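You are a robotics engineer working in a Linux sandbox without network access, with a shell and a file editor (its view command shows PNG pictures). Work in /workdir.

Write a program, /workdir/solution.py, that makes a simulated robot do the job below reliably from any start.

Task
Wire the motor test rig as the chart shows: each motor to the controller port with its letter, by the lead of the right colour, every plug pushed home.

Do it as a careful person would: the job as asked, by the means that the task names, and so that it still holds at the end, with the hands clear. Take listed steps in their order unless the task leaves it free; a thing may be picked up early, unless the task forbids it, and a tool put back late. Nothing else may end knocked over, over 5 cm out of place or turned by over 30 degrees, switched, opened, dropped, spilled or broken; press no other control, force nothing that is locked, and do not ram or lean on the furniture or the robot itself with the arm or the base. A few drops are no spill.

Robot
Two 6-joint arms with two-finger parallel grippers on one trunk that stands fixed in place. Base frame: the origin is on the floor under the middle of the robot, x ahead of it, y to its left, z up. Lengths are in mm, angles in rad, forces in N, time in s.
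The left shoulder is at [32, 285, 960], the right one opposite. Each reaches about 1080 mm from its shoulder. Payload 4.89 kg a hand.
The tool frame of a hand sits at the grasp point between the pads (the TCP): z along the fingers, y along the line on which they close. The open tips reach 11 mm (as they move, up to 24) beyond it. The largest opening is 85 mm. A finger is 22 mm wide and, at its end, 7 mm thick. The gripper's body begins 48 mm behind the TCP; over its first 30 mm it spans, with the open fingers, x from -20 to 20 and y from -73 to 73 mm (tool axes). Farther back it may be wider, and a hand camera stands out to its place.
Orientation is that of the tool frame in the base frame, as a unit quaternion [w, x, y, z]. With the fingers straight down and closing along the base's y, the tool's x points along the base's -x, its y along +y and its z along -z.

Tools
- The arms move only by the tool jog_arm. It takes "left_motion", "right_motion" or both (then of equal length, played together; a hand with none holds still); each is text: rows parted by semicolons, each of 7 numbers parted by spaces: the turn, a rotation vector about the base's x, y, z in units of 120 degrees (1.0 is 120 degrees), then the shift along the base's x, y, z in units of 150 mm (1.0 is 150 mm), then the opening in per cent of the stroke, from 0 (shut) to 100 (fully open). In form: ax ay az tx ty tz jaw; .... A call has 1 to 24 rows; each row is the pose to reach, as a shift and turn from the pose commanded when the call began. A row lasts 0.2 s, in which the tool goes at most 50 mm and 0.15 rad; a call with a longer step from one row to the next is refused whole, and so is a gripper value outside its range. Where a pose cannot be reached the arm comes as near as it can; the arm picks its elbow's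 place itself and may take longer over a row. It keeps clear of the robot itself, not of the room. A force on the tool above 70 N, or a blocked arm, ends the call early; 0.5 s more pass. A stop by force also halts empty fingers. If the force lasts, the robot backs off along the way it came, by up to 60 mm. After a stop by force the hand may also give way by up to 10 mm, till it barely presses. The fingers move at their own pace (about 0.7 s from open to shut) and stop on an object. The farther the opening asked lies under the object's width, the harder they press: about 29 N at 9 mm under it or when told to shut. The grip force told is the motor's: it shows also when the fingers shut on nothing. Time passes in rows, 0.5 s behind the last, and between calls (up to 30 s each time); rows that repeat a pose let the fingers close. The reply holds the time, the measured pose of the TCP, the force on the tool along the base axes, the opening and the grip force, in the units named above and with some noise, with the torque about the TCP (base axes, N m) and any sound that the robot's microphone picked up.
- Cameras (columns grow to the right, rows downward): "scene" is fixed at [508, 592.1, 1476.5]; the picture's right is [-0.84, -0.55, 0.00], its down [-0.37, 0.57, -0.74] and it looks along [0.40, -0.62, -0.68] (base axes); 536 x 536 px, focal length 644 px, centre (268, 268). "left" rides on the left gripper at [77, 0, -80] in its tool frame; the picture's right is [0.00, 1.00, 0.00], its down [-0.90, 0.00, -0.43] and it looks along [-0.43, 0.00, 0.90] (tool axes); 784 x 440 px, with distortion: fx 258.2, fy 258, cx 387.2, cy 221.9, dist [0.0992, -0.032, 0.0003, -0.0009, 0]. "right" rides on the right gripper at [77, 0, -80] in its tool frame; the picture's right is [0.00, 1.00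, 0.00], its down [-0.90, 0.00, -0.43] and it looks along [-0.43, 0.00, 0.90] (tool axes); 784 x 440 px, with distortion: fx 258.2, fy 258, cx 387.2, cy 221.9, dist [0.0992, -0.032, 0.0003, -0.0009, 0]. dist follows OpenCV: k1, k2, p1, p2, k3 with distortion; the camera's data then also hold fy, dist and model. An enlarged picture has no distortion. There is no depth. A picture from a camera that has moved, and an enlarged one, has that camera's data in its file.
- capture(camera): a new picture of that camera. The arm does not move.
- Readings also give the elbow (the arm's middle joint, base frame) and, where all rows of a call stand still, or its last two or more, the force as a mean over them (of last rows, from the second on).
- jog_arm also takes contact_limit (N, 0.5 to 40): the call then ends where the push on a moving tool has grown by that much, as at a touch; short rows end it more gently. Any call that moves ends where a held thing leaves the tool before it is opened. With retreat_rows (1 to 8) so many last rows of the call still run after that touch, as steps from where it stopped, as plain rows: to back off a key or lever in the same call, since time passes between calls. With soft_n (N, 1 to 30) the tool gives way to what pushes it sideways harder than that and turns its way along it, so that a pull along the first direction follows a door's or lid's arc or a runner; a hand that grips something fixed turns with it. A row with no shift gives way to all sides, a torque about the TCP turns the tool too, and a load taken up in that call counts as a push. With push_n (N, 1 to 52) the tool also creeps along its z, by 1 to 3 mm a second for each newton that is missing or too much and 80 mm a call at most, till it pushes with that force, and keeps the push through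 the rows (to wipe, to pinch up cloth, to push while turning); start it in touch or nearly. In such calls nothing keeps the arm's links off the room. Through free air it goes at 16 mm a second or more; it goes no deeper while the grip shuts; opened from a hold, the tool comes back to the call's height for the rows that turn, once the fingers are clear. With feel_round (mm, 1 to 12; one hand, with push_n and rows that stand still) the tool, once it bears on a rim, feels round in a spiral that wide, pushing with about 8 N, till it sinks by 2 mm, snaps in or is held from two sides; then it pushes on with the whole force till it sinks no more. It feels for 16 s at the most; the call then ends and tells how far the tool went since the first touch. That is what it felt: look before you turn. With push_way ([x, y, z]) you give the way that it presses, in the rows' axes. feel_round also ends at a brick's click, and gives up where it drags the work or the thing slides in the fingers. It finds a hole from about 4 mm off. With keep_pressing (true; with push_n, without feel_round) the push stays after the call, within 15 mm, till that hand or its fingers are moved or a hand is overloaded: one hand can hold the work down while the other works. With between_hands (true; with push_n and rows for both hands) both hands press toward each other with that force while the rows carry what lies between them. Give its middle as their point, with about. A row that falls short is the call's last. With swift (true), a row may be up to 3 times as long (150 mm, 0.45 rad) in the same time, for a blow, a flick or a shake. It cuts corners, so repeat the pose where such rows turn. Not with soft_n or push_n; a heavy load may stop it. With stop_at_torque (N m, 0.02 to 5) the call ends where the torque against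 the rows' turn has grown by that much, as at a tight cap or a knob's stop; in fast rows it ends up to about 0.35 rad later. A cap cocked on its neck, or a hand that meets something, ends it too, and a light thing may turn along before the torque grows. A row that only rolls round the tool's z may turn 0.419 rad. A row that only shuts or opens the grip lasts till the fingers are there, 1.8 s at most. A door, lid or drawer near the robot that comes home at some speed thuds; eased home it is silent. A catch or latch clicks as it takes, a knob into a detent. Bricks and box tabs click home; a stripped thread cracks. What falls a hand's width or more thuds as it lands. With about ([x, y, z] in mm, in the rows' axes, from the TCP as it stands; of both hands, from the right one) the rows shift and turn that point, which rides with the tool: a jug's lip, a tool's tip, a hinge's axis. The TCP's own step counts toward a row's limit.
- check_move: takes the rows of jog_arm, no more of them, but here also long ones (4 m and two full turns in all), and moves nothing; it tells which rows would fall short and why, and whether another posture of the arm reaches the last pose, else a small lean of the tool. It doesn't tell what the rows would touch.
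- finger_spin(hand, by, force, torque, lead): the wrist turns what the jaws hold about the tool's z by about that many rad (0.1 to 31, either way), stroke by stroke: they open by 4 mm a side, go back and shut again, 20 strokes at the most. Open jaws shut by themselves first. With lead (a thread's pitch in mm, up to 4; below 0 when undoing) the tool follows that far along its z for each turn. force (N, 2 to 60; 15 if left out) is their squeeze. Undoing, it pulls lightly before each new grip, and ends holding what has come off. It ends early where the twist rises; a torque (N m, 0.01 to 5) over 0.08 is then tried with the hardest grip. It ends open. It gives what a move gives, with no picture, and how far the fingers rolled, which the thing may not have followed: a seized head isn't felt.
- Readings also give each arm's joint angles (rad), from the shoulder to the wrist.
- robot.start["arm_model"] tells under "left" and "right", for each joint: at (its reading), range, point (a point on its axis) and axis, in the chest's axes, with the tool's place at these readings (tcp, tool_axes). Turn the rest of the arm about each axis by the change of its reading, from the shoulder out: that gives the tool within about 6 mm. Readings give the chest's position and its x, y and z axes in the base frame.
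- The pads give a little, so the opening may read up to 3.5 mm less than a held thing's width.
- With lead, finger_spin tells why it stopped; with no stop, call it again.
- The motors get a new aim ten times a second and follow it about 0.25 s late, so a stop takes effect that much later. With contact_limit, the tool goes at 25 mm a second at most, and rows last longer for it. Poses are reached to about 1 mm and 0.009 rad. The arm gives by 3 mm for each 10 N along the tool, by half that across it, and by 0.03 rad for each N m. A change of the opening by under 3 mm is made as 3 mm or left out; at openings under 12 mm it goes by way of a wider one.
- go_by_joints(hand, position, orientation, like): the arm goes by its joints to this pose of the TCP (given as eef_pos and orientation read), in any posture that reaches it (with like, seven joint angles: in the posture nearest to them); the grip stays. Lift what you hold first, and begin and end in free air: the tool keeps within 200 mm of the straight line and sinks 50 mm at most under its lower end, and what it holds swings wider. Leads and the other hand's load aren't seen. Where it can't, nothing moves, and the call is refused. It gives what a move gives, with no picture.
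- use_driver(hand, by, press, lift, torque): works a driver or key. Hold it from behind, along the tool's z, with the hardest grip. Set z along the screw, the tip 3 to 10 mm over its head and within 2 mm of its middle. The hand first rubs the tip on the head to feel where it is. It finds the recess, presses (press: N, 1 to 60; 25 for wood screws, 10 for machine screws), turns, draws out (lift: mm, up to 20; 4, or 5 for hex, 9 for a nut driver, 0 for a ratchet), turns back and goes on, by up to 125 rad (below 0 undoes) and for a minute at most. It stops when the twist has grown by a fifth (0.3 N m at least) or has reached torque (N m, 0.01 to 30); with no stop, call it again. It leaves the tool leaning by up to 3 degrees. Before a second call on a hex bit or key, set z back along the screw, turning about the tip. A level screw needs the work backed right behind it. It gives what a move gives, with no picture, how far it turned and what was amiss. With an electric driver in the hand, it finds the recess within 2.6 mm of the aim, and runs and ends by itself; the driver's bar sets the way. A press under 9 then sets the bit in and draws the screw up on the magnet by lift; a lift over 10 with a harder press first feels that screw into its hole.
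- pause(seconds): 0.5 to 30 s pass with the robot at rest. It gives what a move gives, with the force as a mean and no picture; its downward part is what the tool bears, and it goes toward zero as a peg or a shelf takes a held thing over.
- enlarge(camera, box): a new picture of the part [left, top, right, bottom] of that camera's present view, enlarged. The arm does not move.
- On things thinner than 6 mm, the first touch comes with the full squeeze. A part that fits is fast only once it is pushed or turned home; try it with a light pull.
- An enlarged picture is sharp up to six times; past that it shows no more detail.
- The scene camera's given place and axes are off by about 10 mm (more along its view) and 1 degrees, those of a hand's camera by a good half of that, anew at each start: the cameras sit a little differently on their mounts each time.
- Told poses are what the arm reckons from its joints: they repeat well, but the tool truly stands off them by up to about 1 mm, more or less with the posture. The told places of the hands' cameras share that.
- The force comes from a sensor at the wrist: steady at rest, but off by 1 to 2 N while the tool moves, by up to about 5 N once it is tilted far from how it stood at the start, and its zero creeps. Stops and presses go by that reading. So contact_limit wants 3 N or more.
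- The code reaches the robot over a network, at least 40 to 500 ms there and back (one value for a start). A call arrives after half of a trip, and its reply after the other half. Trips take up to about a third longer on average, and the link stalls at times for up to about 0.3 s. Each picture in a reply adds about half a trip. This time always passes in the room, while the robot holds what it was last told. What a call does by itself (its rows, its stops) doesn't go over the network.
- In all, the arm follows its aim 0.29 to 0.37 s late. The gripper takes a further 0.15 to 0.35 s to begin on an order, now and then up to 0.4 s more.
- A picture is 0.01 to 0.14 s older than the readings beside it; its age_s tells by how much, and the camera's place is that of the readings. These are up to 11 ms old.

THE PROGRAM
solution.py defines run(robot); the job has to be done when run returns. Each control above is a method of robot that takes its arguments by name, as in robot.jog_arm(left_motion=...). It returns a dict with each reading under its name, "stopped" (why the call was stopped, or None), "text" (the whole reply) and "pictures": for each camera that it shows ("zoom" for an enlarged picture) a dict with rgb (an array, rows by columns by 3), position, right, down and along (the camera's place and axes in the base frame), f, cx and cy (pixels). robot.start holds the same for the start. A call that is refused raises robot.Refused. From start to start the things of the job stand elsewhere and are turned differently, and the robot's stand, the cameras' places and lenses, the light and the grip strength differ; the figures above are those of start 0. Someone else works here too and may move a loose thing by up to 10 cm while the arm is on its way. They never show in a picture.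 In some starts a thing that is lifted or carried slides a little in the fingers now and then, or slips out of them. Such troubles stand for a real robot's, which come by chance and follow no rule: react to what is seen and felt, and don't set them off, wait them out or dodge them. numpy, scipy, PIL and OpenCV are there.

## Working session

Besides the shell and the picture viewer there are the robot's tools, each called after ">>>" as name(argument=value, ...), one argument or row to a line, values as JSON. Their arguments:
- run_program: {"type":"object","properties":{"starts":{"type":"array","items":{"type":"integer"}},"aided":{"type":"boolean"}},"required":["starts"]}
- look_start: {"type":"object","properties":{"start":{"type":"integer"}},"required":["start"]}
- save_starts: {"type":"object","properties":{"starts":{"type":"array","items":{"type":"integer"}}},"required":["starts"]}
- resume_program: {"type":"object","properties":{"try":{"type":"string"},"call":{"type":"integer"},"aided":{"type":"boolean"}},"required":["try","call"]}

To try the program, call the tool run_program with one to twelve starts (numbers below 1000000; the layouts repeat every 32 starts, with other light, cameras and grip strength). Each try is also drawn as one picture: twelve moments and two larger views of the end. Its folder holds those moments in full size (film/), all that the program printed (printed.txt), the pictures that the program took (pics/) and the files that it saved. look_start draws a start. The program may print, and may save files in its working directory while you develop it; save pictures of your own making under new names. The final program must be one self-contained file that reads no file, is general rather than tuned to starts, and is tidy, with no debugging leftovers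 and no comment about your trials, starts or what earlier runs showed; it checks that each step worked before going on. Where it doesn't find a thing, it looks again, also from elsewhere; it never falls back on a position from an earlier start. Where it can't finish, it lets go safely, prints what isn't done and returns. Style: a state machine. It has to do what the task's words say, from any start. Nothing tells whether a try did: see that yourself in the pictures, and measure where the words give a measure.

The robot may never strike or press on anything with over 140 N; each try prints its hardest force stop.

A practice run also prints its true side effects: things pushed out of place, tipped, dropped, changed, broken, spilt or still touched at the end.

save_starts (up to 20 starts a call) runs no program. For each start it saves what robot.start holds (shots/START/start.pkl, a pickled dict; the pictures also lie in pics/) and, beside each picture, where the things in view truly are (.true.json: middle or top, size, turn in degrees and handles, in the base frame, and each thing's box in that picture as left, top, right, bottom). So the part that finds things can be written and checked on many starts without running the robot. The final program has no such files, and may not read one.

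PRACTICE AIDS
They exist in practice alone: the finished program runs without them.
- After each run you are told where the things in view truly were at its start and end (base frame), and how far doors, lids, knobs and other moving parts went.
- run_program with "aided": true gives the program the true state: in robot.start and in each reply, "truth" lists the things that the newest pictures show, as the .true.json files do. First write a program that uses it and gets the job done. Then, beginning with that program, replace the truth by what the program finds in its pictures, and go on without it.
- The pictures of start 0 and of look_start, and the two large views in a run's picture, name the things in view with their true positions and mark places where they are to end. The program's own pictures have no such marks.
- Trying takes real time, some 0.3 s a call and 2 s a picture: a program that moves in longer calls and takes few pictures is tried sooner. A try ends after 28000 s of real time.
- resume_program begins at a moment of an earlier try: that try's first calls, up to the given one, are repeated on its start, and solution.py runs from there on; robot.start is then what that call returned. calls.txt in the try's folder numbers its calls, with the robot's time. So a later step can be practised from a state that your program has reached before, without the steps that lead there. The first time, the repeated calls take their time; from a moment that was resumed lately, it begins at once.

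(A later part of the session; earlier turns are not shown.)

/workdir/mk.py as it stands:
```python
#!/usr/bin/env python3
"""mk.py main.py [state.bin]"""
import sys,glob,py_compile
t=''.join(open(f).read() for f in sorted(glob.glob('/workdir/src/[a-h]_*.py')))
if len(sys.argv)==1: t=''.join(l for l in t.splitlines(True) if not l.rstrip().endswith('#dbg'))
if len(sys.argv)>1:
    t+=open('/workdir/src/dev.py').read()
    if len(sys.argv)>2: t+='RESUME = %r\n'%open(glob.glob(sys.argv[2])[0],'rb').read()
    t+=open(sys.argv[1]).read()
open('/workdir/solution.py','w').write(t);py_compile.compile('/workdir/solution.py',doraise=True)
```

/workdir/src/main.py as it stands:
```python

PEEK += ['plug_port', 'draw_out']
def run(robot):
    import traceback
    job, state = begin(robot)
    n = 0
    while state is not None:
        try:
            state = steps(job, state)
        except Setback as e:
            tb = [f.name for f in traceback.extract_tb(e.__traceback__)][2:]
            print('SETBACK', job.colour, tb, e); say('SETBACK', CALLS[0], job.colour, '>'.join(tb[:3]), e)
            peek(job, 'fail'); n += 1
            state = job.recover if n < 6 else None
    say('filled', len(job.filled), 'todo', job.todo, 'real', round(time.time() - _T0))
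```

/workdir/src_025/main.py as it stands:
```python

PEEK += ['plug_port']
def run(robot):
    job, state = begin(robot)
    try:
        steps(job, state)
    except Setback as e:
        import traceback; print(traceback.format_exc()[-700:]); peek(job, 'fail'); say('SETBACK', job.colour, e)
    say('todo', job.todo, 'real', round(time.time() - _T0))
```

```bash
cd /workdir && cat src/a_core.py
```

```text
"""Wire the motor test rig as its chart shows.

The left hand reads the rig and the chart, and draws out any lead that the rig
stands on. Then, lead by lead: the right hand lifts the lead off the bench by its
cord, the left hand takes the plug that hangs from it, the right hand pinches
the nose of the other plug, the left hand pushes its plug into the motor, takes
the other one over and pushes it into the controller's port.
Lengths are in mm and angles in rad, in the robot's base frame.
"""
import collections
import functools
import itertools
import math

import cv2
import numpy as np
from scipy import ndimage
from scipy.optimize import least_squares, linear_sum_assignment
from scipy.spatial import cKDTree
from scipy.spatial.transform import Rotation

X, Y, Z = np.eye(3)
DEG = math.pi / 180
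HANDS = ("left", "right")
OTHER = {"left": "right", "right": "left"}


class Setback(Exception):
    """A step did not work; the state machine decides what comes next."""


# ---------------------------------------------------------------- geometry

def unit(v):
    v = np.asarray(v, float)
    return v / (np.linalg.norm(v) + 1e-12)


def norm(v):
    return float(np.linalg.norm(v))


def cross(a, b):
    return np.array([a[1] * b[2] - a[2] * b[1], a[2] * b[0] - a[0] * b[2], a[0] * b[1] - a[1] * b[0]])


def heading(angle):
    return np.array([math.cos(angle), math.sin(angle), 0.0])


def azimuth(v):
    return math.atan2(v[1], v[0])


def wrap(angle, period=2 * math.pi):
    return (angle + period / 2) % period - period / 2


def turn(rotvec):
    return cv2.Rodrigues(np.asarray(rotvec, float).reshape(3, 1))[0]


def turn_between(a, b):
    """Rotation vector that carries the axes a onto the axes b."""
    return Rotation.from_matrix(b @ a.T).as_rotvec()


def axes(z, x):
    """Right-handed axes with this z, and their x as near to the given one as can be."""
    z = unit(z)
    x = unit(x - z * (z @ x))
    return np.column_stack([x, cross(z, x), z])


def leaning(toward, lean):
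    """Tool axes: fingers down, swung toward an azimuth by lean, the camera trailing."""
    return turn(Z * toward) @ turn(-Y * lean) @ np.diag([-1.0, 1.0, -1.0])


class Pose:
    def __init__(self, p, R):
        self.p, self.R = np.asarray(p, float), np.asarray(R, float)

    def __matmul__(self, other):
        return Pose(self.p + self.R @ other.p, self.R @ other.R)

    def inverse(self):
        return Pose(-self.R.T @ self.p, self.R.T)

    def to_world(self, points):
        return np.asarray(points, float) @ self.R.T + self.p

    def to_local(self, points):
        return (np.asarray(points, float) - self.p) @ self.R

    def shifted(self, v):
        return Pose(self.p + v, self.R)

    def backed(self, distance):
        return self.shifted(-distance * self.R[:, 2])

    def turned(self, rotvec, about):
        Q = turn(rotvec)
        return Pose(about + Q @ (self.p - about), Q @ self.R)

    def toward(self, other, share):
        return Pose(self.p + share * (other.p - self.p), turn(share * turn_between(self.R, other.R)) @ self.R)


def crossing(start, way, half):
    """How far from their starts lines enter and leave a box round the origin."""
    half = np.asarray(half)
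    first, second = (-half - start) / (way + 1e-9), (half - start) / (way + 1e-9)
    return np.minimum(first, second).max(-1), np.maximum(first, second).min(-1)


# ---------------------------------------------------------------- the arms

SHOULDER = np.array([60.0, -420.0, 960.0])  # of the right arm; the left one is its mirror image
UPPER_ARM, FOREARM, ARM_OFFSET, WRIST, TOOL = 425.0, 392.0, 134.0, 100.0, 242.0
JOINT_LOW = np.array([-2.9, -1.6, 0.25, -1.05, 0.25, -2.98])
JOINT_HIGH = np.array([2.9, 1.9, 2.75, 4.65, 2.5, 2.98])
MIRROR = {"left": np.diag([1.0, -1.0, 1.0]), "right": np.eye(3)}
STROKE = 85.0
TIP = 23.7  # how far nearly shut fingers reach beyond the TCP
FINGER_BALLS = 20  # so many of hand_balls() belong to the fingers
CAMERA = Pose([77.0, 0.0, -80.0], axes([-0.43, 0, 0.90], Y))


def joints_for(hand, pose):
    """Joint angles for a tool pose in the arm's usual posture, or None if out of range."""
    M = MIRROR[hand]
    R = M @ pose.R @ M
    w = M @ pose.p - TOOL * R[:, 2] - SHOULDER
    if math.hypot(w[0], w[1]) <= ARM_OFFSET:
        return None
    pan = azimuth(w) - math.asin(ARM_OFFSET / math.hypot(w[0], w[1]))
    ahead, aside = heading(pan), heading(pan + math.pi / 2)
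    u = unit(cross(R[:, 2], aside))
    x, z = (w - WRIST * u) @ ahead, (w - WRIST * u)[2]
    bend = (x * x + z * z - UPPER_ARM ** 2 - FOREARM ** 2) / (2 * UPPER_ARM * FOREARM)
    if abs(bend) > 1:
        return None
    elbow = math.acos(bend)
    lift = math.atan2(x, z) - math.atan2(FOREARM * math.sin(elbow), UPPER_ARM + FOREARM * bend)
    pitch = wrap(lift + elbow - math.atan2(-u[2], u @ ahead) - 1.8) + 1.8
    q = np.array([pan, lift, elbow, pitch, math.acos(np.clip(R[:, 2] @ aside, -1, 1)),
                  math.atan2(u @ R[:, 1], -u @ R[:, 0])])
    return q if np.all(q > JOINT_LOW) and np.all(q < JOINT_HIGH) else None


def ease(hand, pose):
    """How far the joints stay from their limits at a tool pose; below zero if it is out of reach."""
    q = joints_for(hand, pose)
    return -1.0 if q is None else float(min((q - JOINT_LOW).min(), (JOINT_HIGH - q).min()))


def arm_at(hand, q):
    """The tool pose, and the elbow and the three wrist joints, at these joint angles."""
    ahead, aside = heading(q[0]), heading(q[0] + math.pi / 2)
    elbow = SHOULDER + 7 * aside + UPPER_ARM * (math.sin(q[1]) * ahead + math.cos(q[1]) * Z)
    first = elbow + FOREARM * (math.sin(q[1] + q[2]) * ahead + math.cos(q[1] + q[2]) * Z)
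    second = first + (ARM_OFFSET - 7) * aside
    u = math.cos(q[1] + q[2] - q[3]) * ahead - math.sin(q[1] + q[2] - q[3]) * Z
    along = math.cos(q[4]) * aside + math.sin(q[4]) * cross(aside, u)
    third = second + WRIST * u
    M = MIRROR[hand]
    R = axes(along, -u) @ turn(Z * q[5])
    return Pose(M @ (third + TOOL * along), M @ R @ M), np.array([elbow, first, second, third]) @ M


@functools.lru_cache(maxsize=64)
def hand_balls(gap):
    """Balls (x, y, z, radius; tool frame) that cover the gripper and its camera."""
    y, tip = gap / 2, TIP - 12.7 * (gap / STROKE) ** 2.5
    finger = [(x, y + 3.5, tip - d, 5) for x in (-6, 6) for d in (5, 13, 21)]
    finger += [(0, y + 10, tip - 30, 13), (0, y + 15, tip - 48, 17), (0, 0.75 * y + 24, -45, 21), (0, 42, -66, 25)]
    body = [(0, 0, -68, 27), (-40, 0, -96, 26), (82, 0, -92, 21), (55, 0, -108, 10)]
    body += [(0, 0, z, 42) for z in (-118, -160, -200)]
    return np.array(finger + [(x, -s, z, r) for x, s, z, r in finger] + body, float)


def placed(pose, balls):
    return np.column_stack([pose.to_world(balls[:, :3]), balls[:, 3]])


def arm_balls(hand, pose, gap, q=None):
    """Balls (x, y, z, radius; base frame) that cover hand, wrist and forearm, or None if out of reach."""
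    q = joints_for(hand, pose) if q is None else q
    if q is None:
        return None
    elbow, first, second, third = arm_at(hand, q)[1]
    links = [first + s * (elbow - first) for s in (0, 0.2, 0.4, 0.6)]
    links += [(first + second) / 2, second, (second + third) / 2, third, third + 0.2 * (third - pose.p)]
    return np.vstack([placed(pose, hand_balls(gap)), np.column_stack([links, np.full(len(links), 55.0)])])


def room_between(a, b):
    return float((np.linalg.norm(a[:, None, :3] - b[:, :3], axis=2) - a[:, 3:] - b[:, 3]).min())


def room_to_box(balls, frame, half):
    return float((np.linalg.norm(np.maximum(np.abs(frame.to_local(balls[:, :3])) - half, 0), axis=1)
                  - balls[:, 3]).min())


def route(hand, start, goal, q_start):
    """The way between two tool poses as a function of 0..1: straight if the joints allow it."""
    q_goal = joints_for(hand, goal)
    if q_goal is None:
        raise Setback(f"a pose is out of the {hand} arm's reach")
    steps = [q_start] + [joints_for(hand, start.toward(goal, s)) for s in np.linspace(0, 1, 17)[1:]]
    short = norm(goal.p - start.p) < 40 and norm(turn_between(start.R, goal.R)) < 0.2
    if short or all(q is not None for q in steps) and np.abs(np.diff(steps, axis=0)).max() < 0.5:
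        return lambda s: start.toward(goal, s)

    def by_joints(s):
        pose = arm_at(hand, q_start + s * (q_goal - q_start))[0]
        straight = Pose(start.p + s * (goal.p - start.p), pose.R)
        return straight if on_line else pose

    swept = [Pose(start.p + s * (goal.p - start.p), arm_at(hand, q_start + s * (q_goal - q_start))[0].R)
             for s in np.linspace(0, 1, 25)[1:]]
    steps = [q_start] + [joints_for(hand, pose) for pose in swept]
    on_line = all(q is not None for q in steps) and np.abs(np.diff(steps, axis=0)).max() < 0.5
    return by_joints


# ---------------------------------------------------------------- pictures

RING = np.array([heading(a) for a in np.arange(12) * math.pi / 6])
WHITE = 200.0  # pictures are balanced so that lit white plastic reads this


class View:
    """An undistorted picture, with the pose of the camera that took it."""

    def __init__(self, picture, offset, mount, white):
        self.rgb = (picture["rgb"] * (WHITE / white)).astype(np.float32)
        self.told = Pose(picture["position"] - offset, axes(picture["along"], np.asarray(picture["right"])))
        self.f = float(picture["f"])
        self.centre = np.array([picture["cx"], picture["cy"]]) - 0.5
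        self.pose = self.told @ mount
        self.clear = np.ones(self.rgb.shape[:2], np.float32)

    def project(self, points):
        v = self.pose.to_local(points)
        return v[..., :2] / np.maximum(v[..., 2:], 1.0) * self.f + self.centre

    def rays(self, pixels):
        flat = (np.asarray(pixels, float) - self.centre) / self.f
        return np.concatenate([flat, np.ones(flat.shape[:-1] + (1,))], -1) @ self.pose.R.T

    def on_level(self, pixels, z):
        rays = self.rays(pixels)
        return self.pose.p + rays * (z - self.pose.p[2]) / np.minimum(rays[..., 2:], -1e-3)

    def hide(self, balls):
        """Rule out the parts of the picture that these balls cover."""
        for *centre, radius in balls:
            v = self.pose.to_local(centre)
            if v[2] > radius + 5:
                rim = centre + (radius + 2.5) * RING @ axes(centre - self.pose.p, self.pose.R[:, 0]).T
                cv2.fillConvexPoly(self.clear, np.clip(self.project(rim), -9999, 9999).astype(np.int32), 0)

    def shows(self, points):
        uv = self.project(points)
        return np.all((uv >= 1) & (uv <= np.array(self.clear.shape[::-1]) - 2), -1) & (sample(self.clear, uv) > 0.5)

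    def scale(self, point):
        """Pixels per mm at a point."""
        return self.f / max(self.pose.to_local(point)[2], 1.0)

    def sample(self, points, image=None):
        return sample(self.rgb if image is None else image, self.project(points))


def sample(image, pixels):
    """Bilinear look-up at any array of pixel positions."""
    flat = np.asarray(pixels, np.float32).reshape(-1, 2)
    padded = np.pad(flat, ((0, 512 - len(flat) % 512), (0, 0))).reshape(-1, 512, 2)
    out = cv2.remap(image, padded, None, cv2.INTER_LINEAR, borderMode=cv2.BORDER_REPLICATE)
    return out.reshape((-1,) + image.shape[2:])[:len(flat)].reshape(np.shape(pixels)[:-1] + image.shape[2:])


def sheet(centre, right, down, width, height, step):
    """A grid of points on a flat rectangle, as rows by columns."""
    u, v = np.meshgrid(np.arange(-width / 2, width / 2, step), np.arange(-height / 2, height / 2, step))
    return centre + u[..., None] * right + v[..., None] * down


def blur(image, sigma):
    return cv2.GaussianBlur(image, (0, 0), sigma)


def disc(radius):
    size = 2 * max(1, int(round(radius))) + 1
    return cv2.getStructuringElement(cv2.MORPH_ELLIPSE, (size, size))


# ---------------------------------------------------------------- the robot

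class Hands:
    """Moves the arms to absolute poses and takes pictures with the hand cameras."""

    def __init__(self, robot):
        self.robot = robot
        self.reply = robot.start
        self.lens = {h: robot.start["pictures"][h] for h in HANDS}
        self.mount = {h: Pose(np.zeros(3), np.eye(3)) for h in HANDS}
        self.white = {h: np.full(3, WHITE) for h in HANDS}
        self.offsets = {h: [self.lens[h]["position"] - (self.measured(h) @ CAMERA).p] for h in HANDS}
        self.aim = {h: self.measured(h) for h in HANDS}
        self.opening = {h: min(STROKE, self.gap(h)) for h in HANDS}

    def measured(self, hand):
        w, x, y, z = self.reply[hand + "_orientation"]
        return Pose(self.reply[hand + "_eef_pos"], Rotation.from_quat([x, y, z, w]).as_matrix())

    def gap(self, hand):
        return self.reply[hand + "_finger_gap"]

    def holds(self, hand):
        return self.opening[hand] == 0 and self.gap(hand) > 1.2

    def heard(self, sound):
        return any(sound in line for line in self.reply["text"].splitlines() if line.startswith("heard"))

    def force(self, hand):  #dbg
        return np.array(self.reply[hand + "_ft_force"])  #dbg

    def joints(self, hand):
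        return np.array(self.reply[hand + "_joint angles"])[[0, 1, 3, 4, 5, 6]]

    def play(self, paths, **options):
        """One jog_arm call through lists of poses. Returns why it stopped early, or None."""
        for hand, path in paths.items():
            aim = self.aim[hand]
            rows = [[*turn_between(aim.R, pose.R) / (120 * DEG), *(pose.p - aim.p) / 150,
                     100 * self.opening[hand] / STROKE] for pose in path]
            options[hand + "_motion"] = "; ".join(" ".join(f"{v:.5f}" for v in row) for row in rows)
        try:
            self.reply = self.robot.jog_arm(**options)
        except self.robot.Refused as refusal:
            raise Setback(f"a move was refused: {refusal}")
        for hand, path in paths.items():
            crept = self.reply["stopped"] or "push_n" in options
            self.aim[hand] = self.measured(hand) if crept else path[-1]
        return self.reply["stopped"]

    def go(self, left=None, right=None, speed=220.0, rest=0):
        """Glide one or both hands to their goals; a way that is blocked is a setback."""
        goals = {h: g for h, g in zip(HANDS, (left, right)) if g is not None}
        ways = {h: route(h, self.aim[h], g, self.joints(h)) for h, g in goals.items()}
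        shares = np.linspace(0, 1, 25)
        cost = np.zeros(24)
        for way in ways.values():
            poses = [way(s) for s in shares]
            cost = np.maximum(cost, [max(norm(b.p - a.p) / (0.2 * speed), norm(turn_between(a.R, b.R)) / 0.13)
                                     for a, b in zip(poses, poses[1:])])
        total = np.r_[0, np.cumsum(cost + 1e-6)]
        ramp = [0.5] if total[-1] > 1.5 else []
        pace = np.cumsum(ramp + [1.0] * max(1, math.ceil(total[-1] - len(ramp))) + ramp)
        rows = list(np.interp(pace / pace[-1] * total[-1], total, shares)) + [1.0] * rest
        for part in np.array_split(rows, math.ceil(len(rows) / 24)):
            stopped = self.play({h: [way(s) for s in part] for h, way in ways.items()})
            if stopped:
                raise Setback(f"a move ended early: {stopped}")
        for hand, goal in goals.items():
            self.check_arrival(hand, goal, 6)

    def check_arrival(self, hand, goal, tolerance):
        if norm(self.measured(hand).p - goal.p) > tolerance:
            self.aim[hand] = self.measured(hand)
            raise Setback(f"the {hand} arm did not get where it should")

    def move(self, hand, goal, **options):
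        self.go(**{hand: goal}, **options)

    def feel(self, hand, goal, limit=4.0):
        """Creep straight toward a goal. Returns whether something was touched on the way."""
        start = self.aim[hand]
        rows = min(24, max(1, math.ceil(norm(goal.p - start.p) / 5)))
        if self.play({hand: [start.toward(goal, (i + 1) / rows) for i in range(rows)]}, contact_limit=limit):
            return True
        self.check_arrival(hand, goal, 12)
        return False

    def settle(self, hand, goal):
        """Go to a pose close by and take out what the arm is off by."""
        self.move(hand, goal, speed=60.0, rest=2)
        now = self.measured(hand)
        if norm(now.p - goal.p) > 0.35:
            self.move(hand, self.aim[hand].shifted(goal.p - now.p), rest=2)

    def jaws(self, hand, opening):
        self.opening[hand] = opening
        self.play({hand: [self.aim[hand]] * 3})
        return self.gap(hand)

    def wait(self, seconds):
        self.reply = self.robot.pause(seconds=seconds)
        self.aim = {h: self.measured(h) for h in HANDS}

    def camera(self, hand):
        return self.measured(hand) @ CAMERA @ self.mount[hand]

    def look(self, hand, target, width):
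        """An enlarged picture round a point, about width mm wide there."""
        lens = self.lens[hand]
        rows, columns = lens["rgb"].shape[:2]
        v = self.camera(hand).to_local(target)
        flat = v[:2] / max(v[2], 1.0)
        r2 = min(flat @ flat, 2.0)
        middle = flat * (1 + lens["dist"][0] * r2 + lens["dist"][1] * r2 * r2) * lens["f"] + [lens["cx"], lens["cy"]]
        half = np.clip(width / 2 * lens["f"] / max(v[2], 1.0), columns / 12, columns / 2) * np.array([1, rows / columns])
        middle = np.clip(middle, half, np.array([columns, rows]) - half)
        box = [int(round(c)) for c in (*(middle - half), *(middle + half))]
        picture = self.robot.enlarge(camera=hand, box=box)["pictures"]["zoom"]
        # The told places of camera and tool differ by a steady bit; pictures are put in the tool's reckoning.
        self.offsets[hand].append(picture["position"] - (self.measured(hand) @ CAMERA).p)
        view = View(picture, np.median(self.offsets[hand], axis=0), self.mount[hand], self.white[hand])
        view.hide(placed(self.measured(hand), hand_balls(self.gap(hand))[:FINGER_BALLS]))
        return view


def viewpoint(target, toward, lean, distance, above=0.0):
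    """A tool pose whose camera sees the target at this distance, that much above its picture's middle."""
    R = leaning(toward, lean)
    sight = R @ CAMERA.R @ turn(X * above) @ Z
    return Pose(target - distance * sight - R @ CAMERA.p, R)
```

```bash
cd /workdir && cat src/d_leads.py src/e_room.py
```

```text
# ---------------------------------------------------------------- leads on the bench

def hue_gap(rgb, colour):
    """Angle between each pixel's colour and a given one."""
    length = np.linalg.norm(rgb, axis=-1) + 1e-3
    return np.arccos(np.clip(rgb @ unit(colour).astype(np.float32) / length, -1, 1))


def ground(level, scale):
    """The median of a 0..1 image over some 50 mm round each pixel."""
    shrink = min(1.0, 0.5 / scale)
    small = cv2.resize(np.clip(level, 0, 1) * 255, None, fx=shrink, fy=shrink, interpolation=cv2.INTER_AREA)
    small = cv2.medianBlur(small.astype(np.uint8), max(3, int(50 * scale * shrink) | 1))
    return cv2.resize(small.astype(np.float32) / 255, level.shape[::-1])


def lead_map(rgb, colour, scale):
    """How much each pixel looks like a slim thing of this colour (0..1), at scale pixels per mm."""
    rgb = blur(rgb, max(0.6, 0.4 * scale))
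    gap = hue_gap(rgb, COLOURS[colour])
    if colour == "white":
        level = rgb.min(2) / (1.3 * WHITE) / (1 + (gap / (7 * DEG)) ** 2)
        return np.clip(np.log((level + 0.02) / np.maximum(ground(level, scale) + 0.02, 0.18)) / 0.7, 0, 1)
    level = np.clip(rgb.max(2) / (0.1 * WHITE) - 0.6, 0, 1) / (1 + (gap / (11 * DEG)) ** 4)
    return np.clip(level - ground(level, scale), 0, 1)


FAR = 170  # no point of a cord is farther from a plug


def spread(seeds, mask):
    """Distance in pixels from the seeds, measured inside the mask."""
    distance = np.where(seeds, 0, FAR).astype(np.float32)
    reached = seeds.astype(np.uint8)
    for step in range(1, FAR):
        grown = cv2.dilate(reached, disc(1) if step % 3 else None) & mask
        distance[(grown > 0) & (reached == 0)] = step
        reached |= grown
    return distance


# Points along a cord; there, its azimuth toward the nearer plug, its straightness and its length to that plug;
# whether it reaches the rig; how much it looks like a whole lead.
Lead = collections.namedtuple("Lead", "spots courses straight from_plug pinned score")


class BenchMap:
    """The bench from straight above, one pixel a mm, made from one picture."""

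    def __init__(self, view, centre, rig, chart):
        self.points = sheet(np.r_[centre[:2], rig.p[2] + 2], -Y, -X, 720, 520, 1.0)
        rgb, self.seen = view.sample(self.points), view.shows(self.points)
        outline = self.cells(view.on_level(view.project(rig.to_world(RIG_CORNERS)), rig.p[2]))
        self.rig = cv2.fillConvexPoly(np.zeros(self.seen.shape, np.uint8), cv2.convexHull(outline.astype(np.int32)), 1)
        paper = chart @ CHART_SHEET[0]
        eye = paper.to_local(view.pose.p)
        enter, leave = crossing(eye, paper.to_local(self.points) - eye, np.add(CHART_SHEET[1], 3))
        self.seen &= (self.rig == 0) & ((enter > leave) | (leave < 0))
        plain = self.seen & (hue_gap(rgb, COLOURS["white"]) < 12 * DEG)
        if plain.sum() < 2000:
            raise Setback("the picture does not show the bench")
        bench = np.median(rgb[plain], axis=0)
        rgb[~self.seen] = bench
        self.maps = {c: lead_map(rgb, c, 1.0) for c in COLOURS}
        self.masks = {c: (m > 0.5).astype(np.uint8) for c, m in self.maps.items()}
        self.clutter = np.maximum.reduce([cv2.dilate(m, disc(1)) for m in self.masks.values()]).astype(np.float32)
        rgb = blur(rgb, 2.0)
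        floor = (rgb @ [1.0, -1.25, 0] > 0) & self.seen
        beyond = floor.sum(1) > np.maximum(0.55 * self.seen.sum(1), 40)
        self.edge = self.points[beyond, 0, 0].max(initial=0.0)
        self.bare = self.seen & (hue_gap(rgb, bench) < 8 * DEG) & (rgb.max(2) > 0.4 * bench.max()) & (self.clutter == 0)

    def cells(self, points):
        """Column and row of points on the bench."""
        return (self.points[0, 0, :2] - np.asarray(points)[..., :2])[..., ::-1]

    def lead(self, colour):
        """The lead of a colour, or None if nothing in view looks like it."""
        own = cv2.morphologyEx(self.masks[colour], cv2.MORPH_CLOSE, disc(1))
        others = np.maximum.reduce([m for c, m in self.masks.items() if c != colour])
        joined = own | cv2.dilate(others, disc(2)) & cv2.morphologyEx(cv2.dilate(own, disc(2)), cv2.MORPH_CLOSE, disc(9))
        thickness = cv2.distanceTransform(own, cv2.DIST_L2, 5)
        plugs = cv2.morphologyEx(own, cv2.MORPH_OPEN, disc(5))
        level = blur(self.maps[colour], 1.5)
        gy, gx = np.gradient(level)
        xx, yy, xy = blur(gx * gx, 4), blur(gy * gy, 4), blur(gx * gy, 4)
        across = 0.5 * np.arctan2(2 * xy, xx - yy)
        straight = np.hypot(xx - yy, 2 * xy) / (xx + yy + 1e-6)
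        cell = np.stack(np.meshgrid(np.arange(own.shape[1]), np.arange(own.shape[0])), -1)
        step = np.stack([np.cos(across), np.sin(across)], -1)
        cord = ((level >= sample(level, cell + step)) & (level >= sample(level, cell - step)) & (straight > 0.5)
                & (thickness > 0.9) & (cv2.dilate(plugs, disc(3)) == 0))
        labels, count = ndimage.label(joined | cv2.dilate(self.rig, disc(3)), np.ones((3, 3)))
        length, bulk = (np.bincount(labels[m > 0], minlength=count + 1) for m in (cord, plugs))
        score = np.minimum(length, 280) - 0.3 * np.abs(bulk - 600) - 1000 * (bulk < 120)
        score[0] = -np.inf
        best = score.argmax()
        pinned = bool(np.any(labels[self.rig > 0] == best))
        if score[best] < -30 or length[best] < (25 if pinned else 70):
            return None
        whole = (labels == best) & joined
        rows, columns = np.nonzero(whole)
        cut = np.s_[rows.min():rows.max() + 1, columns.min():columns.max() + 1]
        from_plug = np.zeros(own.shape)
        from_plug[cut] = spread(plugs[cut] & whole[cut], whole[cut])
        cord &= (whole > 0) & (from_plug < FAR)
        spots, distance = self.points[cord], from_plug[cord]
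        courses = -across[cord]
        apart = spots[None] - spots[:, None]
        ahead = apart[..., 0] * np.cos(courses)[:, None] + apart[..., 1] * np.sin(courses)[:, None]
        rising = np.sum(ahead * (distance - distance[:, None]) * (np.linalg.norm(apart, axis=2) < 8), axis=1) > 0
        return Lead(spots, wrap(courses + math.pi * rising), straight[cord], distance, pinned, score[best])

    def unfit(self, colour):
        """How bad each pixel is as a place for the lead of a colour."""
        own = cv2.dilate(self.masks[colour], disc(5)) > 0
        taken = cv2.dilate((~self.bare & ~own).astype(np.uint8), disc(5))
        return (taken + 4 * (cv2.dilate(self.rig, disc(12)) | (self.points[..., 0] < self.edge + 30))).astype(np.float32)

    def crowding(self, spot, course):
        """How much of the fingers' way round a spot on a cord is taken by leads (0..1)."""
        across = heading(course + math.pi / 2)
        cells = self.cells([sheet(spot + side * 11.5 * across, across, heading(course), 12, 28, 2.0) for side in (-1, 1)])
        return float(np.mean(sample(self.clutter, cells)))

    def crossed(self, colour, spot, course, length):
        """Whether another lead crosses the cord between a spot and its plug."""
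        cells = self.cells(spot + np.arange(0, length + 15, 2.0)[:, None] * heading(course))
        return any(np.sum(sample(mask, cells)) > 1 for c, mask in self.masks.items() if c not in (colour, "white"))


def hooked_lead(views, colour, others, points, level):
    """Those of the points that lie on another lead which hangs on the lead of this colour; the bench is at level."""
    scales = [view.scale(points.mean(0)) for view in views]
    maps = {c: [cv2.dilate(lead_map(view.rgb, c, scale), disc(2 * scale)) for view, scale in zip(views, scales)]
            for c in (colour, *others)}

    def aloft(tints):
        found = points
        for view, tint in zip(views, tints):
            found = found[view.shows(found) & (view.sample(found, tint) > 0.5)]
        for (view, _), (other, tint) in itertools.permutations(zip(views, tints)):
            below = view.on_level(view.project(found), level)
            found = found[~other.shows(below) | (other.sample(below, cv2.dilate(tint, disc(2))) < 0.3)]
        return found

    own, hooked = aloft(maps[colour]), points[:0]
    for c in others if len(own) else ():
        found = aloft([tint * (1 - mine) for tint, mine in zip(maps[c], maps[colour])])
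        apart = cKDTree(own).query(found)[0]
        if len(found): print("  aloft", c, len(own), len(found), np.sum(apart < 25), np.sum(apart < 60))  #dbg
        if np.sum(apart < 25) > 12 and len(found) > max(70, len(hooked)):
            hooked = found
    return hooked


# ---------------------------------------------------------------- keeping clear

class Room:
    """What the arms must keep clear of: the bench, the rig, the chart and each other."""

    def __init__(self, hands):
        self.hands, self.rig, self.chart = hands, None, None

    def boxes(self):
        rig = self.rig
        out = [(rig @ Pose(middle, np.eye(3)), half) for middle, half in RIG_BOXES]
        out.append((Pose([rig.p[0] + 360, 0, rig.p[2] - 25], np.eye(3)), (500, 1500, 25)))
        if self.chart is None:
            out.append((Pose(rig.p + [350, -80, 170], np.eye(3)), (150, 260, 170)))
        else:
            out.append((self.chart @ CHART_SHEET[0], CHART_SHEET[1]))
            out.append((Pose(np.r_[self.chart.p[:2] + [60, 0], rig.p[2] + 40], np.eye(3)), (110, 212, 40)))
        return out

    def clearance(self, hand, pose, gap=None, other=None, first=0):
        """Least distance of an arm (from its first ball on) to the room and to the other arm's balls."""
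        balls = arm_balls(hand, pose, self.hands.opening[hand] if gap is None else gap)
        if balls is None:
            return -100.0
        room = min(room_to_box(balls[first:], frame, half) for frame, half in self.boxes())
        return room if other is None else min(room, room_between(balls, other))

    def other_arm(self, hand):
        other = OTHER[hand]
        return arm_balls(other, self.hands.aim[other], self.hands.opening[other], self.hands.joints(other))

    def way_clearance(self, hand, stops, extra):
        other, least = np.vstack([self.other_arm(hand), extra]), np.inf
        q = self.hands.joints(hand)
        for start, goal in zip(stops, stops[1:]):
            if joints_for(hand, goal) is None:
                return -100.0
            way = route(hand, start, goal, q)
            q = joints_for(hand, goal)
            least = min([least] + [self.clearance(hand, way(s), other=other) for s in np.linspace(0, 1, 11)[1:]])
        return least

    def travel(self, hand, goal, avoid=np.zeros((0, 4)), **options):
        """Move one hand to a goal, by a detour if the straight way comes too near to something."""
        start = self.hands.aim[hand]
        other = np.vstack([self.other_arm(hand), avoid])
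        wanted = min(25.0, self.clearance(hand, goal, other=other) - 3,
                     max(self.clearance(hand, start, other=other) - 3, 2.0))
        middle = start.toward(goal, 0.5)
        outward = Y if hand == "left" else -Y
        detours = [[], [goal.backed(70)], [start.backed(70)], [start.backed(70), goal.backed(70)]]
        detours += [[middle.shifted(v)] for v in (100 * Z, -120 * X, 100 * Z - 120 * X, 150 * outward - 80 * X)]
        detours += [[start.shifted(v), goal.shifted(v)] for v in (100 * Z - 60 * X, -150 * X)]
        detours += [[start.backed(70), self.home(hand), goal.backed(70)], [self.home(hand)]]
        best, most = None, 0.0
        for detour in detours:
            clear = self.way_clearance(hand, [start] + detour + [goal], avoid)
            if clear > most:
                best, most = detour, clear
            if best is not None and most >= wanted:
                break
        if best is None:
            raise Setback(f"the {hand} arm has no free way")
        for stop in best:
            self.hands.move(hand, stop, speed=options.get("speed", 220.0))
        self.hands.move(hand, goal, **options)

    def pair_clearance(self, left, right):
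        """Least distance of both arms to the room and to each other at these two poses."""
        if min(ease("left", left), ease("right", right)) < 0.03:
            return -100.0
        balls = arm_balls("right", right, self.hands.opening["right"])
        return min(self.clearance("left", left, other=balls), self.clearance("right", right))

    def together(self, left, right, **options):
        """Move both hands at once, over a raised middle if the straight ways come too near to something."""
        hands = self.hands
        start = (hands.aim["left"], hands.aim["right"])
        wanted = min(15.0, self.pair_clearance(left, right) - 3, max(self.pair_clearance(*start) - 3, 2.0))
        middle = [a.toward(b, 0.5) for a, b in zip(start, (left, right))]
        best, most = None, 0.0
        for shifts in ([], [(-60 * X, -60 * X)], [(50 * Z - 50 * X,) * 2], [(-40 * X, -40 * X - 50 * Y)], [(-130 * X,) * 2]):
            stops = [start] + [[p.shifted(v) for p, v in zip(middle, pair)] for pair in shifts] + [(left, right)]
            clear = min(self.pair_clearance(a[0].toward(b[0], s), a[1].toward(b[1], s))
                        for a, b in zip(stops, stops[1:]) for s in np.linspace(0, 1, 9)[1:])
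            if clear > most:
                best, most = stops[1:], clear
            if best is not None and most >= wanted:
                break
        if best is None:
            raise Setback("the two arms have no free way")
        for stop in best:
            hands.go(*stop, **options)

    def home(self, hand):
        if hand == "left":
            return Pose([self.rig.p[0] - 200, 400, self.rig.p[2] + 290], leaning(0, 20 * DEG))
        return Pose([self.rig.p[0] - 200, -300, self.rig.p[2] + 290], leaning(0.2, 20 * DEG))

    def look_from(self, hand, target, toward, lean, distance, width, above=12 * DEG, avoid=np.zeros((0, 4))):
        """A picture of a target from the free viewpoint that is most like the one asked for."""
        other = np.vstack([self.other_arm(hand), avoid])
        changes = itertools.product((0, 8, -8, 16, -16, 24, 34), (0, 12, -12, 25, -25, 40, -40), (0, 30, 70, 130))
        for tilt, swing, back in sorted(changes, key=lambda c: abs(c[0]) + abs(c[1]) + 0.3 * c[2]):
            pose = viewpoint(target, toward + swing * DEG, lean + tilt * DEG, distance + back, above)
            if ease(hand, pose) > 0.06 and self.clearance(hand, pose, other=other) > 25:
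                self.travel(hand, pose, avoid, rest=2)
                return self.hands.look(hand, target, width)
        raise Setback(f"the {hand} camera has no free viewpoint")
```

```bash
cd /workdir && cat src/f_plug.py src/b_rig.py
```

```text
# ---------------------------------------------------------------- plugs

# Plug frame: in the middle of the body's front face, z along the blade, x across the broad faces' width.
PLUG_WIDE, PLUG_THIN, PLUG_BODY, BLADE = 15.0, 10.0, 17.0, 7.0
PLUG_PARTS = [(np.array([0, 0, -PLUG_BODY / 2]), np.array([PLUG_WIDE, PLUG_THIN, PLUG_BODY]) / 2),
              (np.array([0, 0, BLADE / 2]), np.array([11.8, 4.8, BLADE]) / 2),
              (np.array([0, 0, -PLUG_BODY - 12]), np.array([2.6, 2.6, 12]))]
PINCH = 4.5  # so much of the body's front end is between the right fingers
BEVEL = 0.15
PLUG_MIDDLE = PLUG_PARTS[0][0]
FLIP = Pose(np.zeros(3), turn(Z * math.pi))  # a plug looks the same from behind


def plug_edges():
    """Points on the edges of body and blade, with each edge's direction, its two faces' normals and its part."""
    rows = []
    for part, (middle, half) in enumerate(PLUG_PARTS[:2]):
        for along in range(3):
            first, second = np.eye(3)[(along + 1) % 3], np.eye(3)[(along + 2) % 3]
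            for a, b in itertools.product((first, -first), (second, -second)):
                if part == 0 or (a + b)[2] >= 0:
                    rows += [(middle + (a + b) * (half - BEVEL) + t * np.eye(3)[along], np.eye(3)[along], a, b, [part] * 3)
                             for t in np.linspace(1.2 - half[along], half[along] - 1.2, int(half[along] * 1.2) + 1)]
    points, directions, first, second, part = np.array(rows).transpose(1, 0, 2)
    return points, directions, first, second, part[:, 0]


PLUG_EDGES = plug_edges()


def finger_boxes(tool, gap):
    """Frames and half sizes of a hand's two finger ends, with a little to spare."""
    return [(tool @ Pose([0, side * (gap / 2 + 4), TIP - 24], np.eye(3)), np.array([12.2, 3.7, 25.2])) for side in (-1, 1)]


def visible_edges(view, plug, fingers=(), with_blade=False):
    """The plug's edge points in view, their outward normals in the picture, and which are on its outline."""
    points, directions, first, second, part = PLUG_EDGES
    sight = plug.to_local(view.pose.p) - points
    sight /= np.linalg.norm(sight, axis=1, keepdims=True)
    facing = np.column_stack([np.sum(first * sight, 1), np.sum(second * sight, 1)])
    outline = facing.min(1) < 0
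    shown = np.where(outline, facing.max(1) > 0, facing.min(1) > 0.15)
    start = points + (BEVEL + 0.05) * (first + second)
    for frame, half in fingers:
        enter, leave = crossing(frame.to_local(plug.to_world(start)), sight @ plug.R.T @ frame.R, half)
        shown &= (enter > leave) | (leave < 0)
    for n, (middle, half) in enumerate(PLUG_PARTS):
        enter, leave = crossing(start - middle, sight, half)
        shown &= (enter > leave) | (leave < 0) & (n < 2)
        outline &= (enter > leave) | (part == n) if with_blade else part == 0
    world = plug.to_world(points)
    shown &= view.shows(world)
    pixels = view.project(world[shown])
    along = view.project(plug.to_world(points + directions)[shown]) - pixels
    normals = along[:, ::-1] * [1, -1] / (np.linalg.norm(along, axis=1, keepdims=True) + 1e-9)
    outward = view.project(plug.to_world(points + first + second)[shown]) - pixels
    normals *= np.where(np.sum(normals * outward, 1, keepdims=True) < 0, -1, 1)
    return world[shown], pixels, normals, outline[shown]


class Sighting:
    """A picture, prepared for finding plugs of one colour near a point."""

    def __init__(self, view, colour, near, fingers=()):
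        self.view, self.scale, self.fingers = view, view.scale(near), fingers
        self.map, self.with_blade = lead_map(view.rgb, colour, self.scale), colour == "white"
        self.tones = np.sqrt(blur(view.rgb, max(0.5, 0.12 * self.scale)) / WHITE + 0.01)

    def edge_offsets(self, plug, slip, reach, fine):
        """How far (mm) the picture's edges lie from the plug's, and how clear they are."""
        world, pixels, normals, outline = visible_edges(self.view, plug, self.fingers, self.with_blade)
        if not fine:
            world, pixels, normals, outline = world[outline], pixels[outline], normals[outline], outline[outline]
        step, side = (0.125, 3) if fine else (0.5, 3)
        steps = np.arange(-round(reach / step) - side, round(reach / step) + side + 1) * step
        if not len(world):
            return world, normals, np.zeros(0), np.zeros(0)
        lines = pixels[:, None] + (slip + normals[:, None] * steps[:, None]) * self.scale

        def fall(profile):
            count = len(steps) - 2 * side
            return sum(profile[:, side - k:][:, :count] - profile[:, side + k:][:, :count]
                       for k in range(1, side + 1)) / side

        if fine:
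            contrast = np.linalg.norm(fall(sample(self.tones, lines)), axis=2)
            strength = contrast / (contrast.max(1, keepdims=True) + 0.03)
        else:
            strength = np.maximum(fall(sample(self.map, lines)), 0)
        offsets = steps[side:-side]
        strength = strength * np.exp(-0.5 * (offsets / reach) ** 2)
        best = strength.argmax(1)
        peak = np.maximum(strength - 0.7 * strength.max(1, keepdims=True), 0)
        peak *= np.abs(np.arange(len(offsets)) - best[:, None]) <= side
        return world, normals, peak @ offsets / (peak.sum(1) + 1e-9), strength.max(1)

    def fill(self, plug, slip=0.0):
        """How well the colour fills the plug's body and stops at its outline (0..1)."""
        _, pixels, normals, outline = visible_edges(self.view, plug, self.fingers, self.with_blade)
        if outline.sum() < 6:
            return 0.0
        inside, outside = (sample(self.map, pixels[outline] + self.scale * (slip + d * normals[outline]))
                           for d in (-1.2, 1.5))
        return float(np.mean(inside) - np.mean(outside))

    def tail(self, plug, slip=0.0):
        """How well the colour shows where the cord leaves the plug (0..1)."""
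        pixels = self.view.project(plug.to_world([(0, 0, -PLUG_BODY - d) for d in (4, 8, 12, 16)]))
        return float(np.mean(sample(self.map, pixels + self.scale * slip)))


# A plug's pose; by how much (mm) each picture shows it aside of that; the share of its edges found in each.
Fit = collections.namedtuple("Fit", "plug slips agreement")


def fit_plug(sightings, plug, reaches, fine, firmness=(0.02,) * 6, slips=()):
    """Move a plug pose until its edges lie on the pictures'; firmness holds it to where it began.

    Each picture may slip a little as a whole, so that a swing or a camera's error does not twist the result.
    """
    start, count = plug, len(sightings)
    slips = np.vstack([np.reshape(slips, (-1, 2)), np.zeros((count - len(slips), 2))])
    firmness = np.r_[firmness, np.full(2 * count, 0.4 if count > 1 else 1e3)]
    for reach in reaches:
        middle, rows, offsets, weights = plug.to_world(PLUG_MIDDLE), [], [], []
        for n, sighting in enumerate(sightings):
            world, normals, offset, strength = sighting.edge_offsets(plug, slips[n], reach, fine)
            camera = sighting.view.pose
            v = camera.to_local(world)
            push = np.column_stack([normals, -np.sum(normals * v[:, :2], 1) / v[:, 2]]) @ camera.R.T
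            push *= (sighting.view.f / sighting.scale / v[:, 2])[:, None]
            rows.append(np.hstack([push @ plug.R, np.cross(world - middle, push) @ plug.R / 10,
                                   np.kron(np.eye(count)[n], normals)]))
            offsets.append(offset)
            weights.append(strength ** 2)
        ends = np.cumsum([len(offset) for offset in offsets])
        rows, offsets, weights = np.vstack(rows), np.concatenate(offsets), np.concatenate(weights)
        drift = np.r_[(middle - start.to_world(PLUG_MIDDLE)) @ plug.R, 10 * turn_between(start.R, plug.R) @ plug.R,
                      slips.ravel()]
        change = np.zeros(len(drift))
        for tolerance in (reach, reach / 2, reach / 4, reach / 4):
            trust = weights / (1 + ((offsets - rows @ change) / tolerance) ** 2)
            change = np.linalg.solve(rows.T * trust @ rows + np.diag(firmness + 0.03),
                                     rows.T * trust @ offsets - firmness * drift)
        plug = plug.turned(plug.R @ change[3:6] / 10, middle).shifted(plug.R @ change[:3])
        slips += change[6:].reshape(-1, 2)
        found = np.split(np.sqrt(weights) * (np.abs(offsets - rows @ change) < 0.3), ends[:-1])
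    return Fit(plug, slips, np.array([part.sum() / max(len(part), 1) for part in found]))


def polish(sightings, fit, reaches=(1.0, 0.7, 0.7, 0.5)):
    """The best of several fits that begin a little turned about the plug's axis."""
    fits = [fit_plug(sightings, fit.plug @ Pose(np.zeros(3), turn(Z * spin * DEG)), reaches, True, slips=fit.slips)
            for spin in (0, -4, 4, -9, 9)]
    return max(fits, key=lambda fit: fit.agreement.mean())


def find_plug(sightings, expected, reach):
    """The best fit for a plug that hangs within reach (mm) of the expected one, and its score."""
    steps = np.arange(-reach, reach + 1, 3.0)
    grid = expected.to_world(PLUG_MIDDLE) + np.stack(np.meshgrid(steps, steps, steps, indexing="ij"), -1)
    solids = [blur(cv2.erode(blur(s.map, 0.7 * s.scale), disc(2.8 * s.scale)), 1.5 * s.scale) * s.view.clear
              for s in sightings]
    score = np.prod([0.05 + s.view.sample(grid, solid) * s.view.shows(grid) for s, solid in zip(sightings, solids)], 0)
    peaks = np.argwhere((score == ndimage.maximum_filter(score, 7)) & (score > 0.25 ** len(sightings)))
    score *= 1 - 0.25 * np.linalg.norm(grid - expected.to_world(PLUG_MIDDLE), axis=-1) / reach
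    window = sheet(np.zeros(2), np.array([1, 0]), np.array([0, 1]), 17, 17, 1.0).reshape(-1, 2) + 0.5
    best = (0.0, None)
    for peak in sorted(map(tuple, peaks), key=lambda p: -score[p])[:6]:
        masses = [sample(solid, s.view.project(grid[peak]) + window * s.scale) ** 2 + 1e-6
                  for s, solid in zip(sightings, solids)]
        slips = [mass @ window / mass.sum() for mass in masses]
        tilts = [np.zeros(3), *(0.5 * RING[::2] @ expected.R.T)]
        poses = [turn(tilt) @ expected.R @ turn(Z * spin) for tilt in tilts for spin in np.arange(4) * math.pi / 4]
        poses = [Pose(grid[peak] - R @ (PLUG_MIDDLE + d * Z), R) for R in poses for d in (0, 3)]

        def looks(pose, slips):
            return np.mean([0.5 * s.fill(pose, d) + 0.3 * s.tail(pose, d) for s, d in zip(sightings, slips)])

        for pose in sorted(poses, key=lambda p: -looks(p, slips))[:10]:
            fit = fit_plug(sightings, pose, (5, 3, 2, 2), False, slips=slips)
            for plug in (fit.plug, fit.plug.backed(3)):
                fine = fit_plug(sightings, plug, (1.5, 1.0, 0.7), True, slips=fit.slips)
                merit = fine.agreement.mean() + looks(fine.plug, fine.slips) - 0.03 * max(0, np.abs(fine.slips).max() - 2)
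                best = max(best, (merit, fine), key=lambda pair: pair[0])
    merit, fit = best
    if fit is not None:
        plug = fit.plug if fit.plug.R[:, 0] @ expected.R[:, 0] > 0 else fit.plug @ FLIP
        fit = polish(sightings, fit._replace(plug=plug))
    return fit, merit


def squared(plug, across):
    """A plug turned so that the faces nearest to being square to a direction are so exactly."""
    shares = across @ plug.R
    axis = np.abs(shares).argmax()
    return plug.turned(cross(plug.R[:, axis] * np.sign(shares[axis]), across), plug.to_world(PLUG_MIDDLE))


def nose_grip(slant):
    """The tool pose in the plug's frame that pinches the narrow faces' front end, from the side and a little above."""
    R = axes(math.sin(slant) * Z - math.cos(slant) * Y, Z)
    return Pose(-PINCH * Z - R @ [-11, 0, TIP - 9], R)


def plug_grip(slant, side, short=3.0):
    """The tool pose in the plug's frame: slanted from the plug's axis toward one side, the camera by the blade.

    The fingers' foremost corners stay short of the body's front face by so many mm.
    """
    R = axes(math.cos(slant) * Z - math.sin(slant) * side, Z)
    return Pose(-short * Z - R @ [11, 0, TIP], R)


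# ---------------------------------------------------------------- the rig

BENCH_HEIGHT = 750.0  # first guess; the rig's sockets give the measured one
PORT_PITCH, MOTOR_PITCH, ROW_GAP = 36.0, 57.0, 60.0
PORT_HEIGHT, MOTOR_HEIGHT = 44.0, 68.0
# Socket mouths, ports first, from left to right. Rig frame: on the bench under the middle port, x to the motors.
SOCKETS = np.array([(0, PORT_PITCH * k, PORT_HEIGHT) for k in (2, 1, 0, -1, -2)]
                   + [(ROW_GAP, MOTOR_PITCH * k, MOTOR_HEIGHT) for k in (2, 1, 0, -1, -2)])
RIG_CORNERS = np.array([(x, y, z) for x, z in ((-41, 0), (-41, 12), (45, 70), (100, 66), (112, 42), (112, 0))
                        for y in (-147, 147)])
# Middles and half sizes of the board, the controller, its ports and the motors.
RIG_BOXES = [((35, 0, 5), (76, 146, 5)), ((-10, 0, 17), (25, 100, 17)), ((0, 0, 22), (10, 82, 22)),
             ((72, 0, 31), (26, 138, 31)), ((60, 0, 34), (10, 124, 34))]


def find_slots(view):
    """Pixel middles of the dark, convex holes in bright patches."""
    grey = blur(view.rgb.min(2), 0.7)
    reach = int(view.f / 25) | 1
    bright = (grey > 0.58 * cv2.dilate(grey, np.ones((reach, reach), np.uint8))) & (grey > 40)
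    contours, tree = cv2.findContours(bright.astype(np.uint8), cv2.RETR_CCOMP, cv2.CHAIN_APPROX_NONE)
    middles = []
    for contour, links in zip(contours, tree[0] if contours else ()):
        m = cv2.moments(contour)
        size = m["m00"] / view.f ** 2
        if links[3] >= 0 and 1e-4 < size < 8e-3 and m["m00"] > 0.88 * cv2.contourArea(cv2.convexHull(contour)):
            middles.append((m["m10"] / m["m00"], m["m01"] / m["m00"]))
    return np.array(middles).reshape(-1, 2)


def match_slots(view, slots, rig, tolerance):
    """The sockets that have a slot within tolerance (mm) of where they should show, and those slots."""
    if not len(slots):
        return np.zeros(0, int), slots
    sockets = rig.to_world(SOCKETS)
    apart = np.linalg.norm(view.project(sockets)[:, None] - slots, axis=2) / view.scale(sockets.mean(0))
    seen = np.flatnonzero(apart.min(1) < tolerance)
    return seen, slots[apart.argmin(1)[seen]]


def pair_slots(view, rig):
    """Like match_slots, for a camera or a rig that may be off by some 30 mm."""
    slots = find_slots(view)
    expected = view.project(rig.to_world(SOCKETS))
    scale = view.scale(rig.to_world(SOCKETS.mean(0)))
    shifts = sorted((s - e for s in slots for e in expected if norm(s - e) < 34 * scale), key=norm) or [np.zeros(2)]
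    shift = max(shifts, key=lambda d: len(match_slots(view, slots - d, rig, 7)[0]))
    seen, pixels = match_slots(view, slots - shift, rig, 7)
    if len(seen) < 5 or seen.min() > 4 or seen.max() < 5:
        return seen[:0], pixels[:0]
    warp = cv2.estimateAffine2D(pixels + shift, expected[seen], ransacReprojThreshold=2.5 * scale)[0]
    if warp is None:
        return seen[:0], pixels[:0]
    seen, pixels = match_slots(view, slots @ warp[:, :2].T + warp[:, 2], rig, 3)
    return seen, np.linalg.solve(warp[:, :2], (pixels - warp[:, 2]).T).T


def rig_frame(x):
    return Pose(x[:3], turn(Z * x[3]))


def spot_rig(view):
    """The rig's frame from one picture, or None."""
    slots = find_slots(view)
    best, most = None, 6
    for bench in BENCH_HEIGHT + np.array([0, -25, 25, -50, 50]):
        points = view.on_level(slots, bench + PORT_HEIGHT)
            for steps in (2, 3, 4):
                if abs(norm(a - b) / steps - PORT_PITCH) > 2.5:
                    continue
                for first in range(5 - steps):
                    middle = a + (b - a) * (2 - first) / steps
                    x = np.r_[middle[:2], bench, azimuth(a - b) - math.pi / 2]
                    count = len(match_slots(view, slots, rig_frame(x), 7)[0])
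                    if count > most:
                        best, most = x, count
    if best is None:
        return None
    seen, pixels = match_slots(view, slots, rig_frame(best), 7)
    return rig_frame(least_squares(lambda x: (view.project(rig_frame(x).to_world(SOCKETS[seen])) - pixels).ravel(),
                                   best, loss="soft_l1").x)


def calibrate(views, rig):
    """Fit the rig's frame and how the cameras sit on their mounts to pictures (hand, view) of the slots."""
    matches = [(hand, view, *pair_slots(view, rig)) for hand, view in views]
    matches = [m for m in matches if len(m[2]) >= 5]
    if sum(m[0] == "left" for m in matches) < 3 or sum(m[0] == "right" for m in matches) < 1:
        raise Setback("too few pictures show the rig's sockets")

    def mounts(x):
        return {h: Pose(m[:3], turn(m[3:] / 300)) for h, m in zip(HANDS, x[4:].reshape(2, 6))}

    def misfit(x):
        sockets, mount, out = rig_frame(x).to_world(SOCKETS), mounts(x), []
        for hand, view, seen, pixels in matches:
            view.pose = view.told @ mount[hand]
            out.append((view.project(sockets[seen]) - pixels).ravel() * (1.0 if hand == "left" else 0.3))
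        return np.concatenate(out + [0.15 * x[4:]])

    fit = least_squares(misfit, np.r_[rig.p, azimuth(rig.R[:, 0]), np.zeros(12)], loss="soft_l1", x_scale="jac")
    if np.median(np.abs(misfit(fit.x))) > 1.2:
        raise Setback("the pictures of the rig do not agree")
    return rig_frame(fit.x), mounts(fit.x)


def socket_white(views, rig):
    """The colour in which these pictures show the white sockets."""
    rims = rig.to_world(SOCKETS[:, None] + [[0, 6, 0], [0, -6, 0]]).reshape(-1, 3)
    return np.median(np.vstack([view.sample(rims[view.shows(rims)]) for view in views]), axis=0)


def track_rig(view, rig, empty):
    """The rig's frame, brought up to date by the slots of its empty sockets, and the sockets that were seen."""
    slots, empty = find_slots(view), np.array(empty)
    if not len(slots):
        return rig, []
    sockets, yaw = rig.to_world(SOCKETS[empty]), azimuth(rig.R[:, 0])
    found = np.array([view.on_level(slots, z) for z in sockets[:, 2]])

    def pairs(x):
        apart = np.linalg.norm(found - rig_frame(x).to_world(SOCKETS[empty])[:, None], axis=2)
        seen = np.flatnonzero(apart.min(1) < 4.5)
        return seen, found[seen, apart.argmin(1)[seen]]

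    def merit(x):
        moved = norm(x[:3] - rig.p) + 100 * abs(x[3] - yaw)
        return len(pairs(x)[0]) - moved / 150 - 1.1 * (moved > 12)

    guesses = [np.r_[rig.p, yaw]]
    for k, spin in itertools.product(range(len(empty)), np.arange(-30, 31, 2) * DEG):
        origins = found[k] - turn(Z * (yaw + spin)) @ SOCKETS[empty[k]]
        guesses += [np.r_[origin, yaw + spin] for origin in origins if norm(origin - rig.p) < 140]
    best = max(guesses, key=merit)
    seen, points = pairs(best)
    if not len(seen):
        return rig, []
    flat = least_squares(lambda v: np.r_[(rig_frame([*v[:2], rig.p[2], v[2]]).to_world(SOCKETS[empty[seen]]) - points).ravel(),
                                         20 * (v[2] - best[3])], best[[0, 1, 3]], loss="soft_l1", x_scale=[1, 1, 0.01]).x
    return rig_frame([*flat[:2], rig.p[2], flat[2]]), list(empty[seen])
```

```bash
cd /workdir && sed -n 303,325p src/h_job.py; ./mk.py src/main.py && python3 -c "import ast;ast.parse(open('solution.py').read())" && wc -l solution.py; nproc
```

```text
            wide = n > 2
            view = self.room.look_from(hand, middle, toward, lean, distance + 60 * wide,
                                       460 if wide else 110 + 3.5 * reach, 8 * DEG, cord)
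            sightings.append(Sighting(view, self.colour, middle, fingers))
            for other in sightings[-2::-1][:2]:
                fit, merit = find_plug([other, sightings[-1]], expected, reach if n < 2 else 100)
                print("plug fit", merit, fit and (fit.agreement, fit.slips.ravel()))  #dbg
                if merit > 1.1:
                    print("plug", desc(fit.plug.shifted(-expected.p)))  #dbg
                    return fit, [other, sightings[-1]]
        raise Setback(f"could not find the {self.colour} plug")

    def free_grip(self, hand, plug, grips, gap, other, least=0.0):
        """The plug's frame, as it is or flipped, and the first of the grips on it that the arm can take; or None."""
        for grip, frame in itertools.product(grips, (plug, plug @ FLIP)):
            if all(ease(hand, pose) > 0.05 and self.room.clearance(hand, pose, gap, other) > least
                   for pose in (frame @ grip, (frame @ grip).backed(50))):
                return frame, grip
        return None

    def grasp_plug(self, hand, fit, sightings, grip, width, gap):
        """Come up to a plug with the fingers that far apart, look once more, and close them on it."""
        hands, plug = self.hands, fit.plug
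1892 solution.py
2
```

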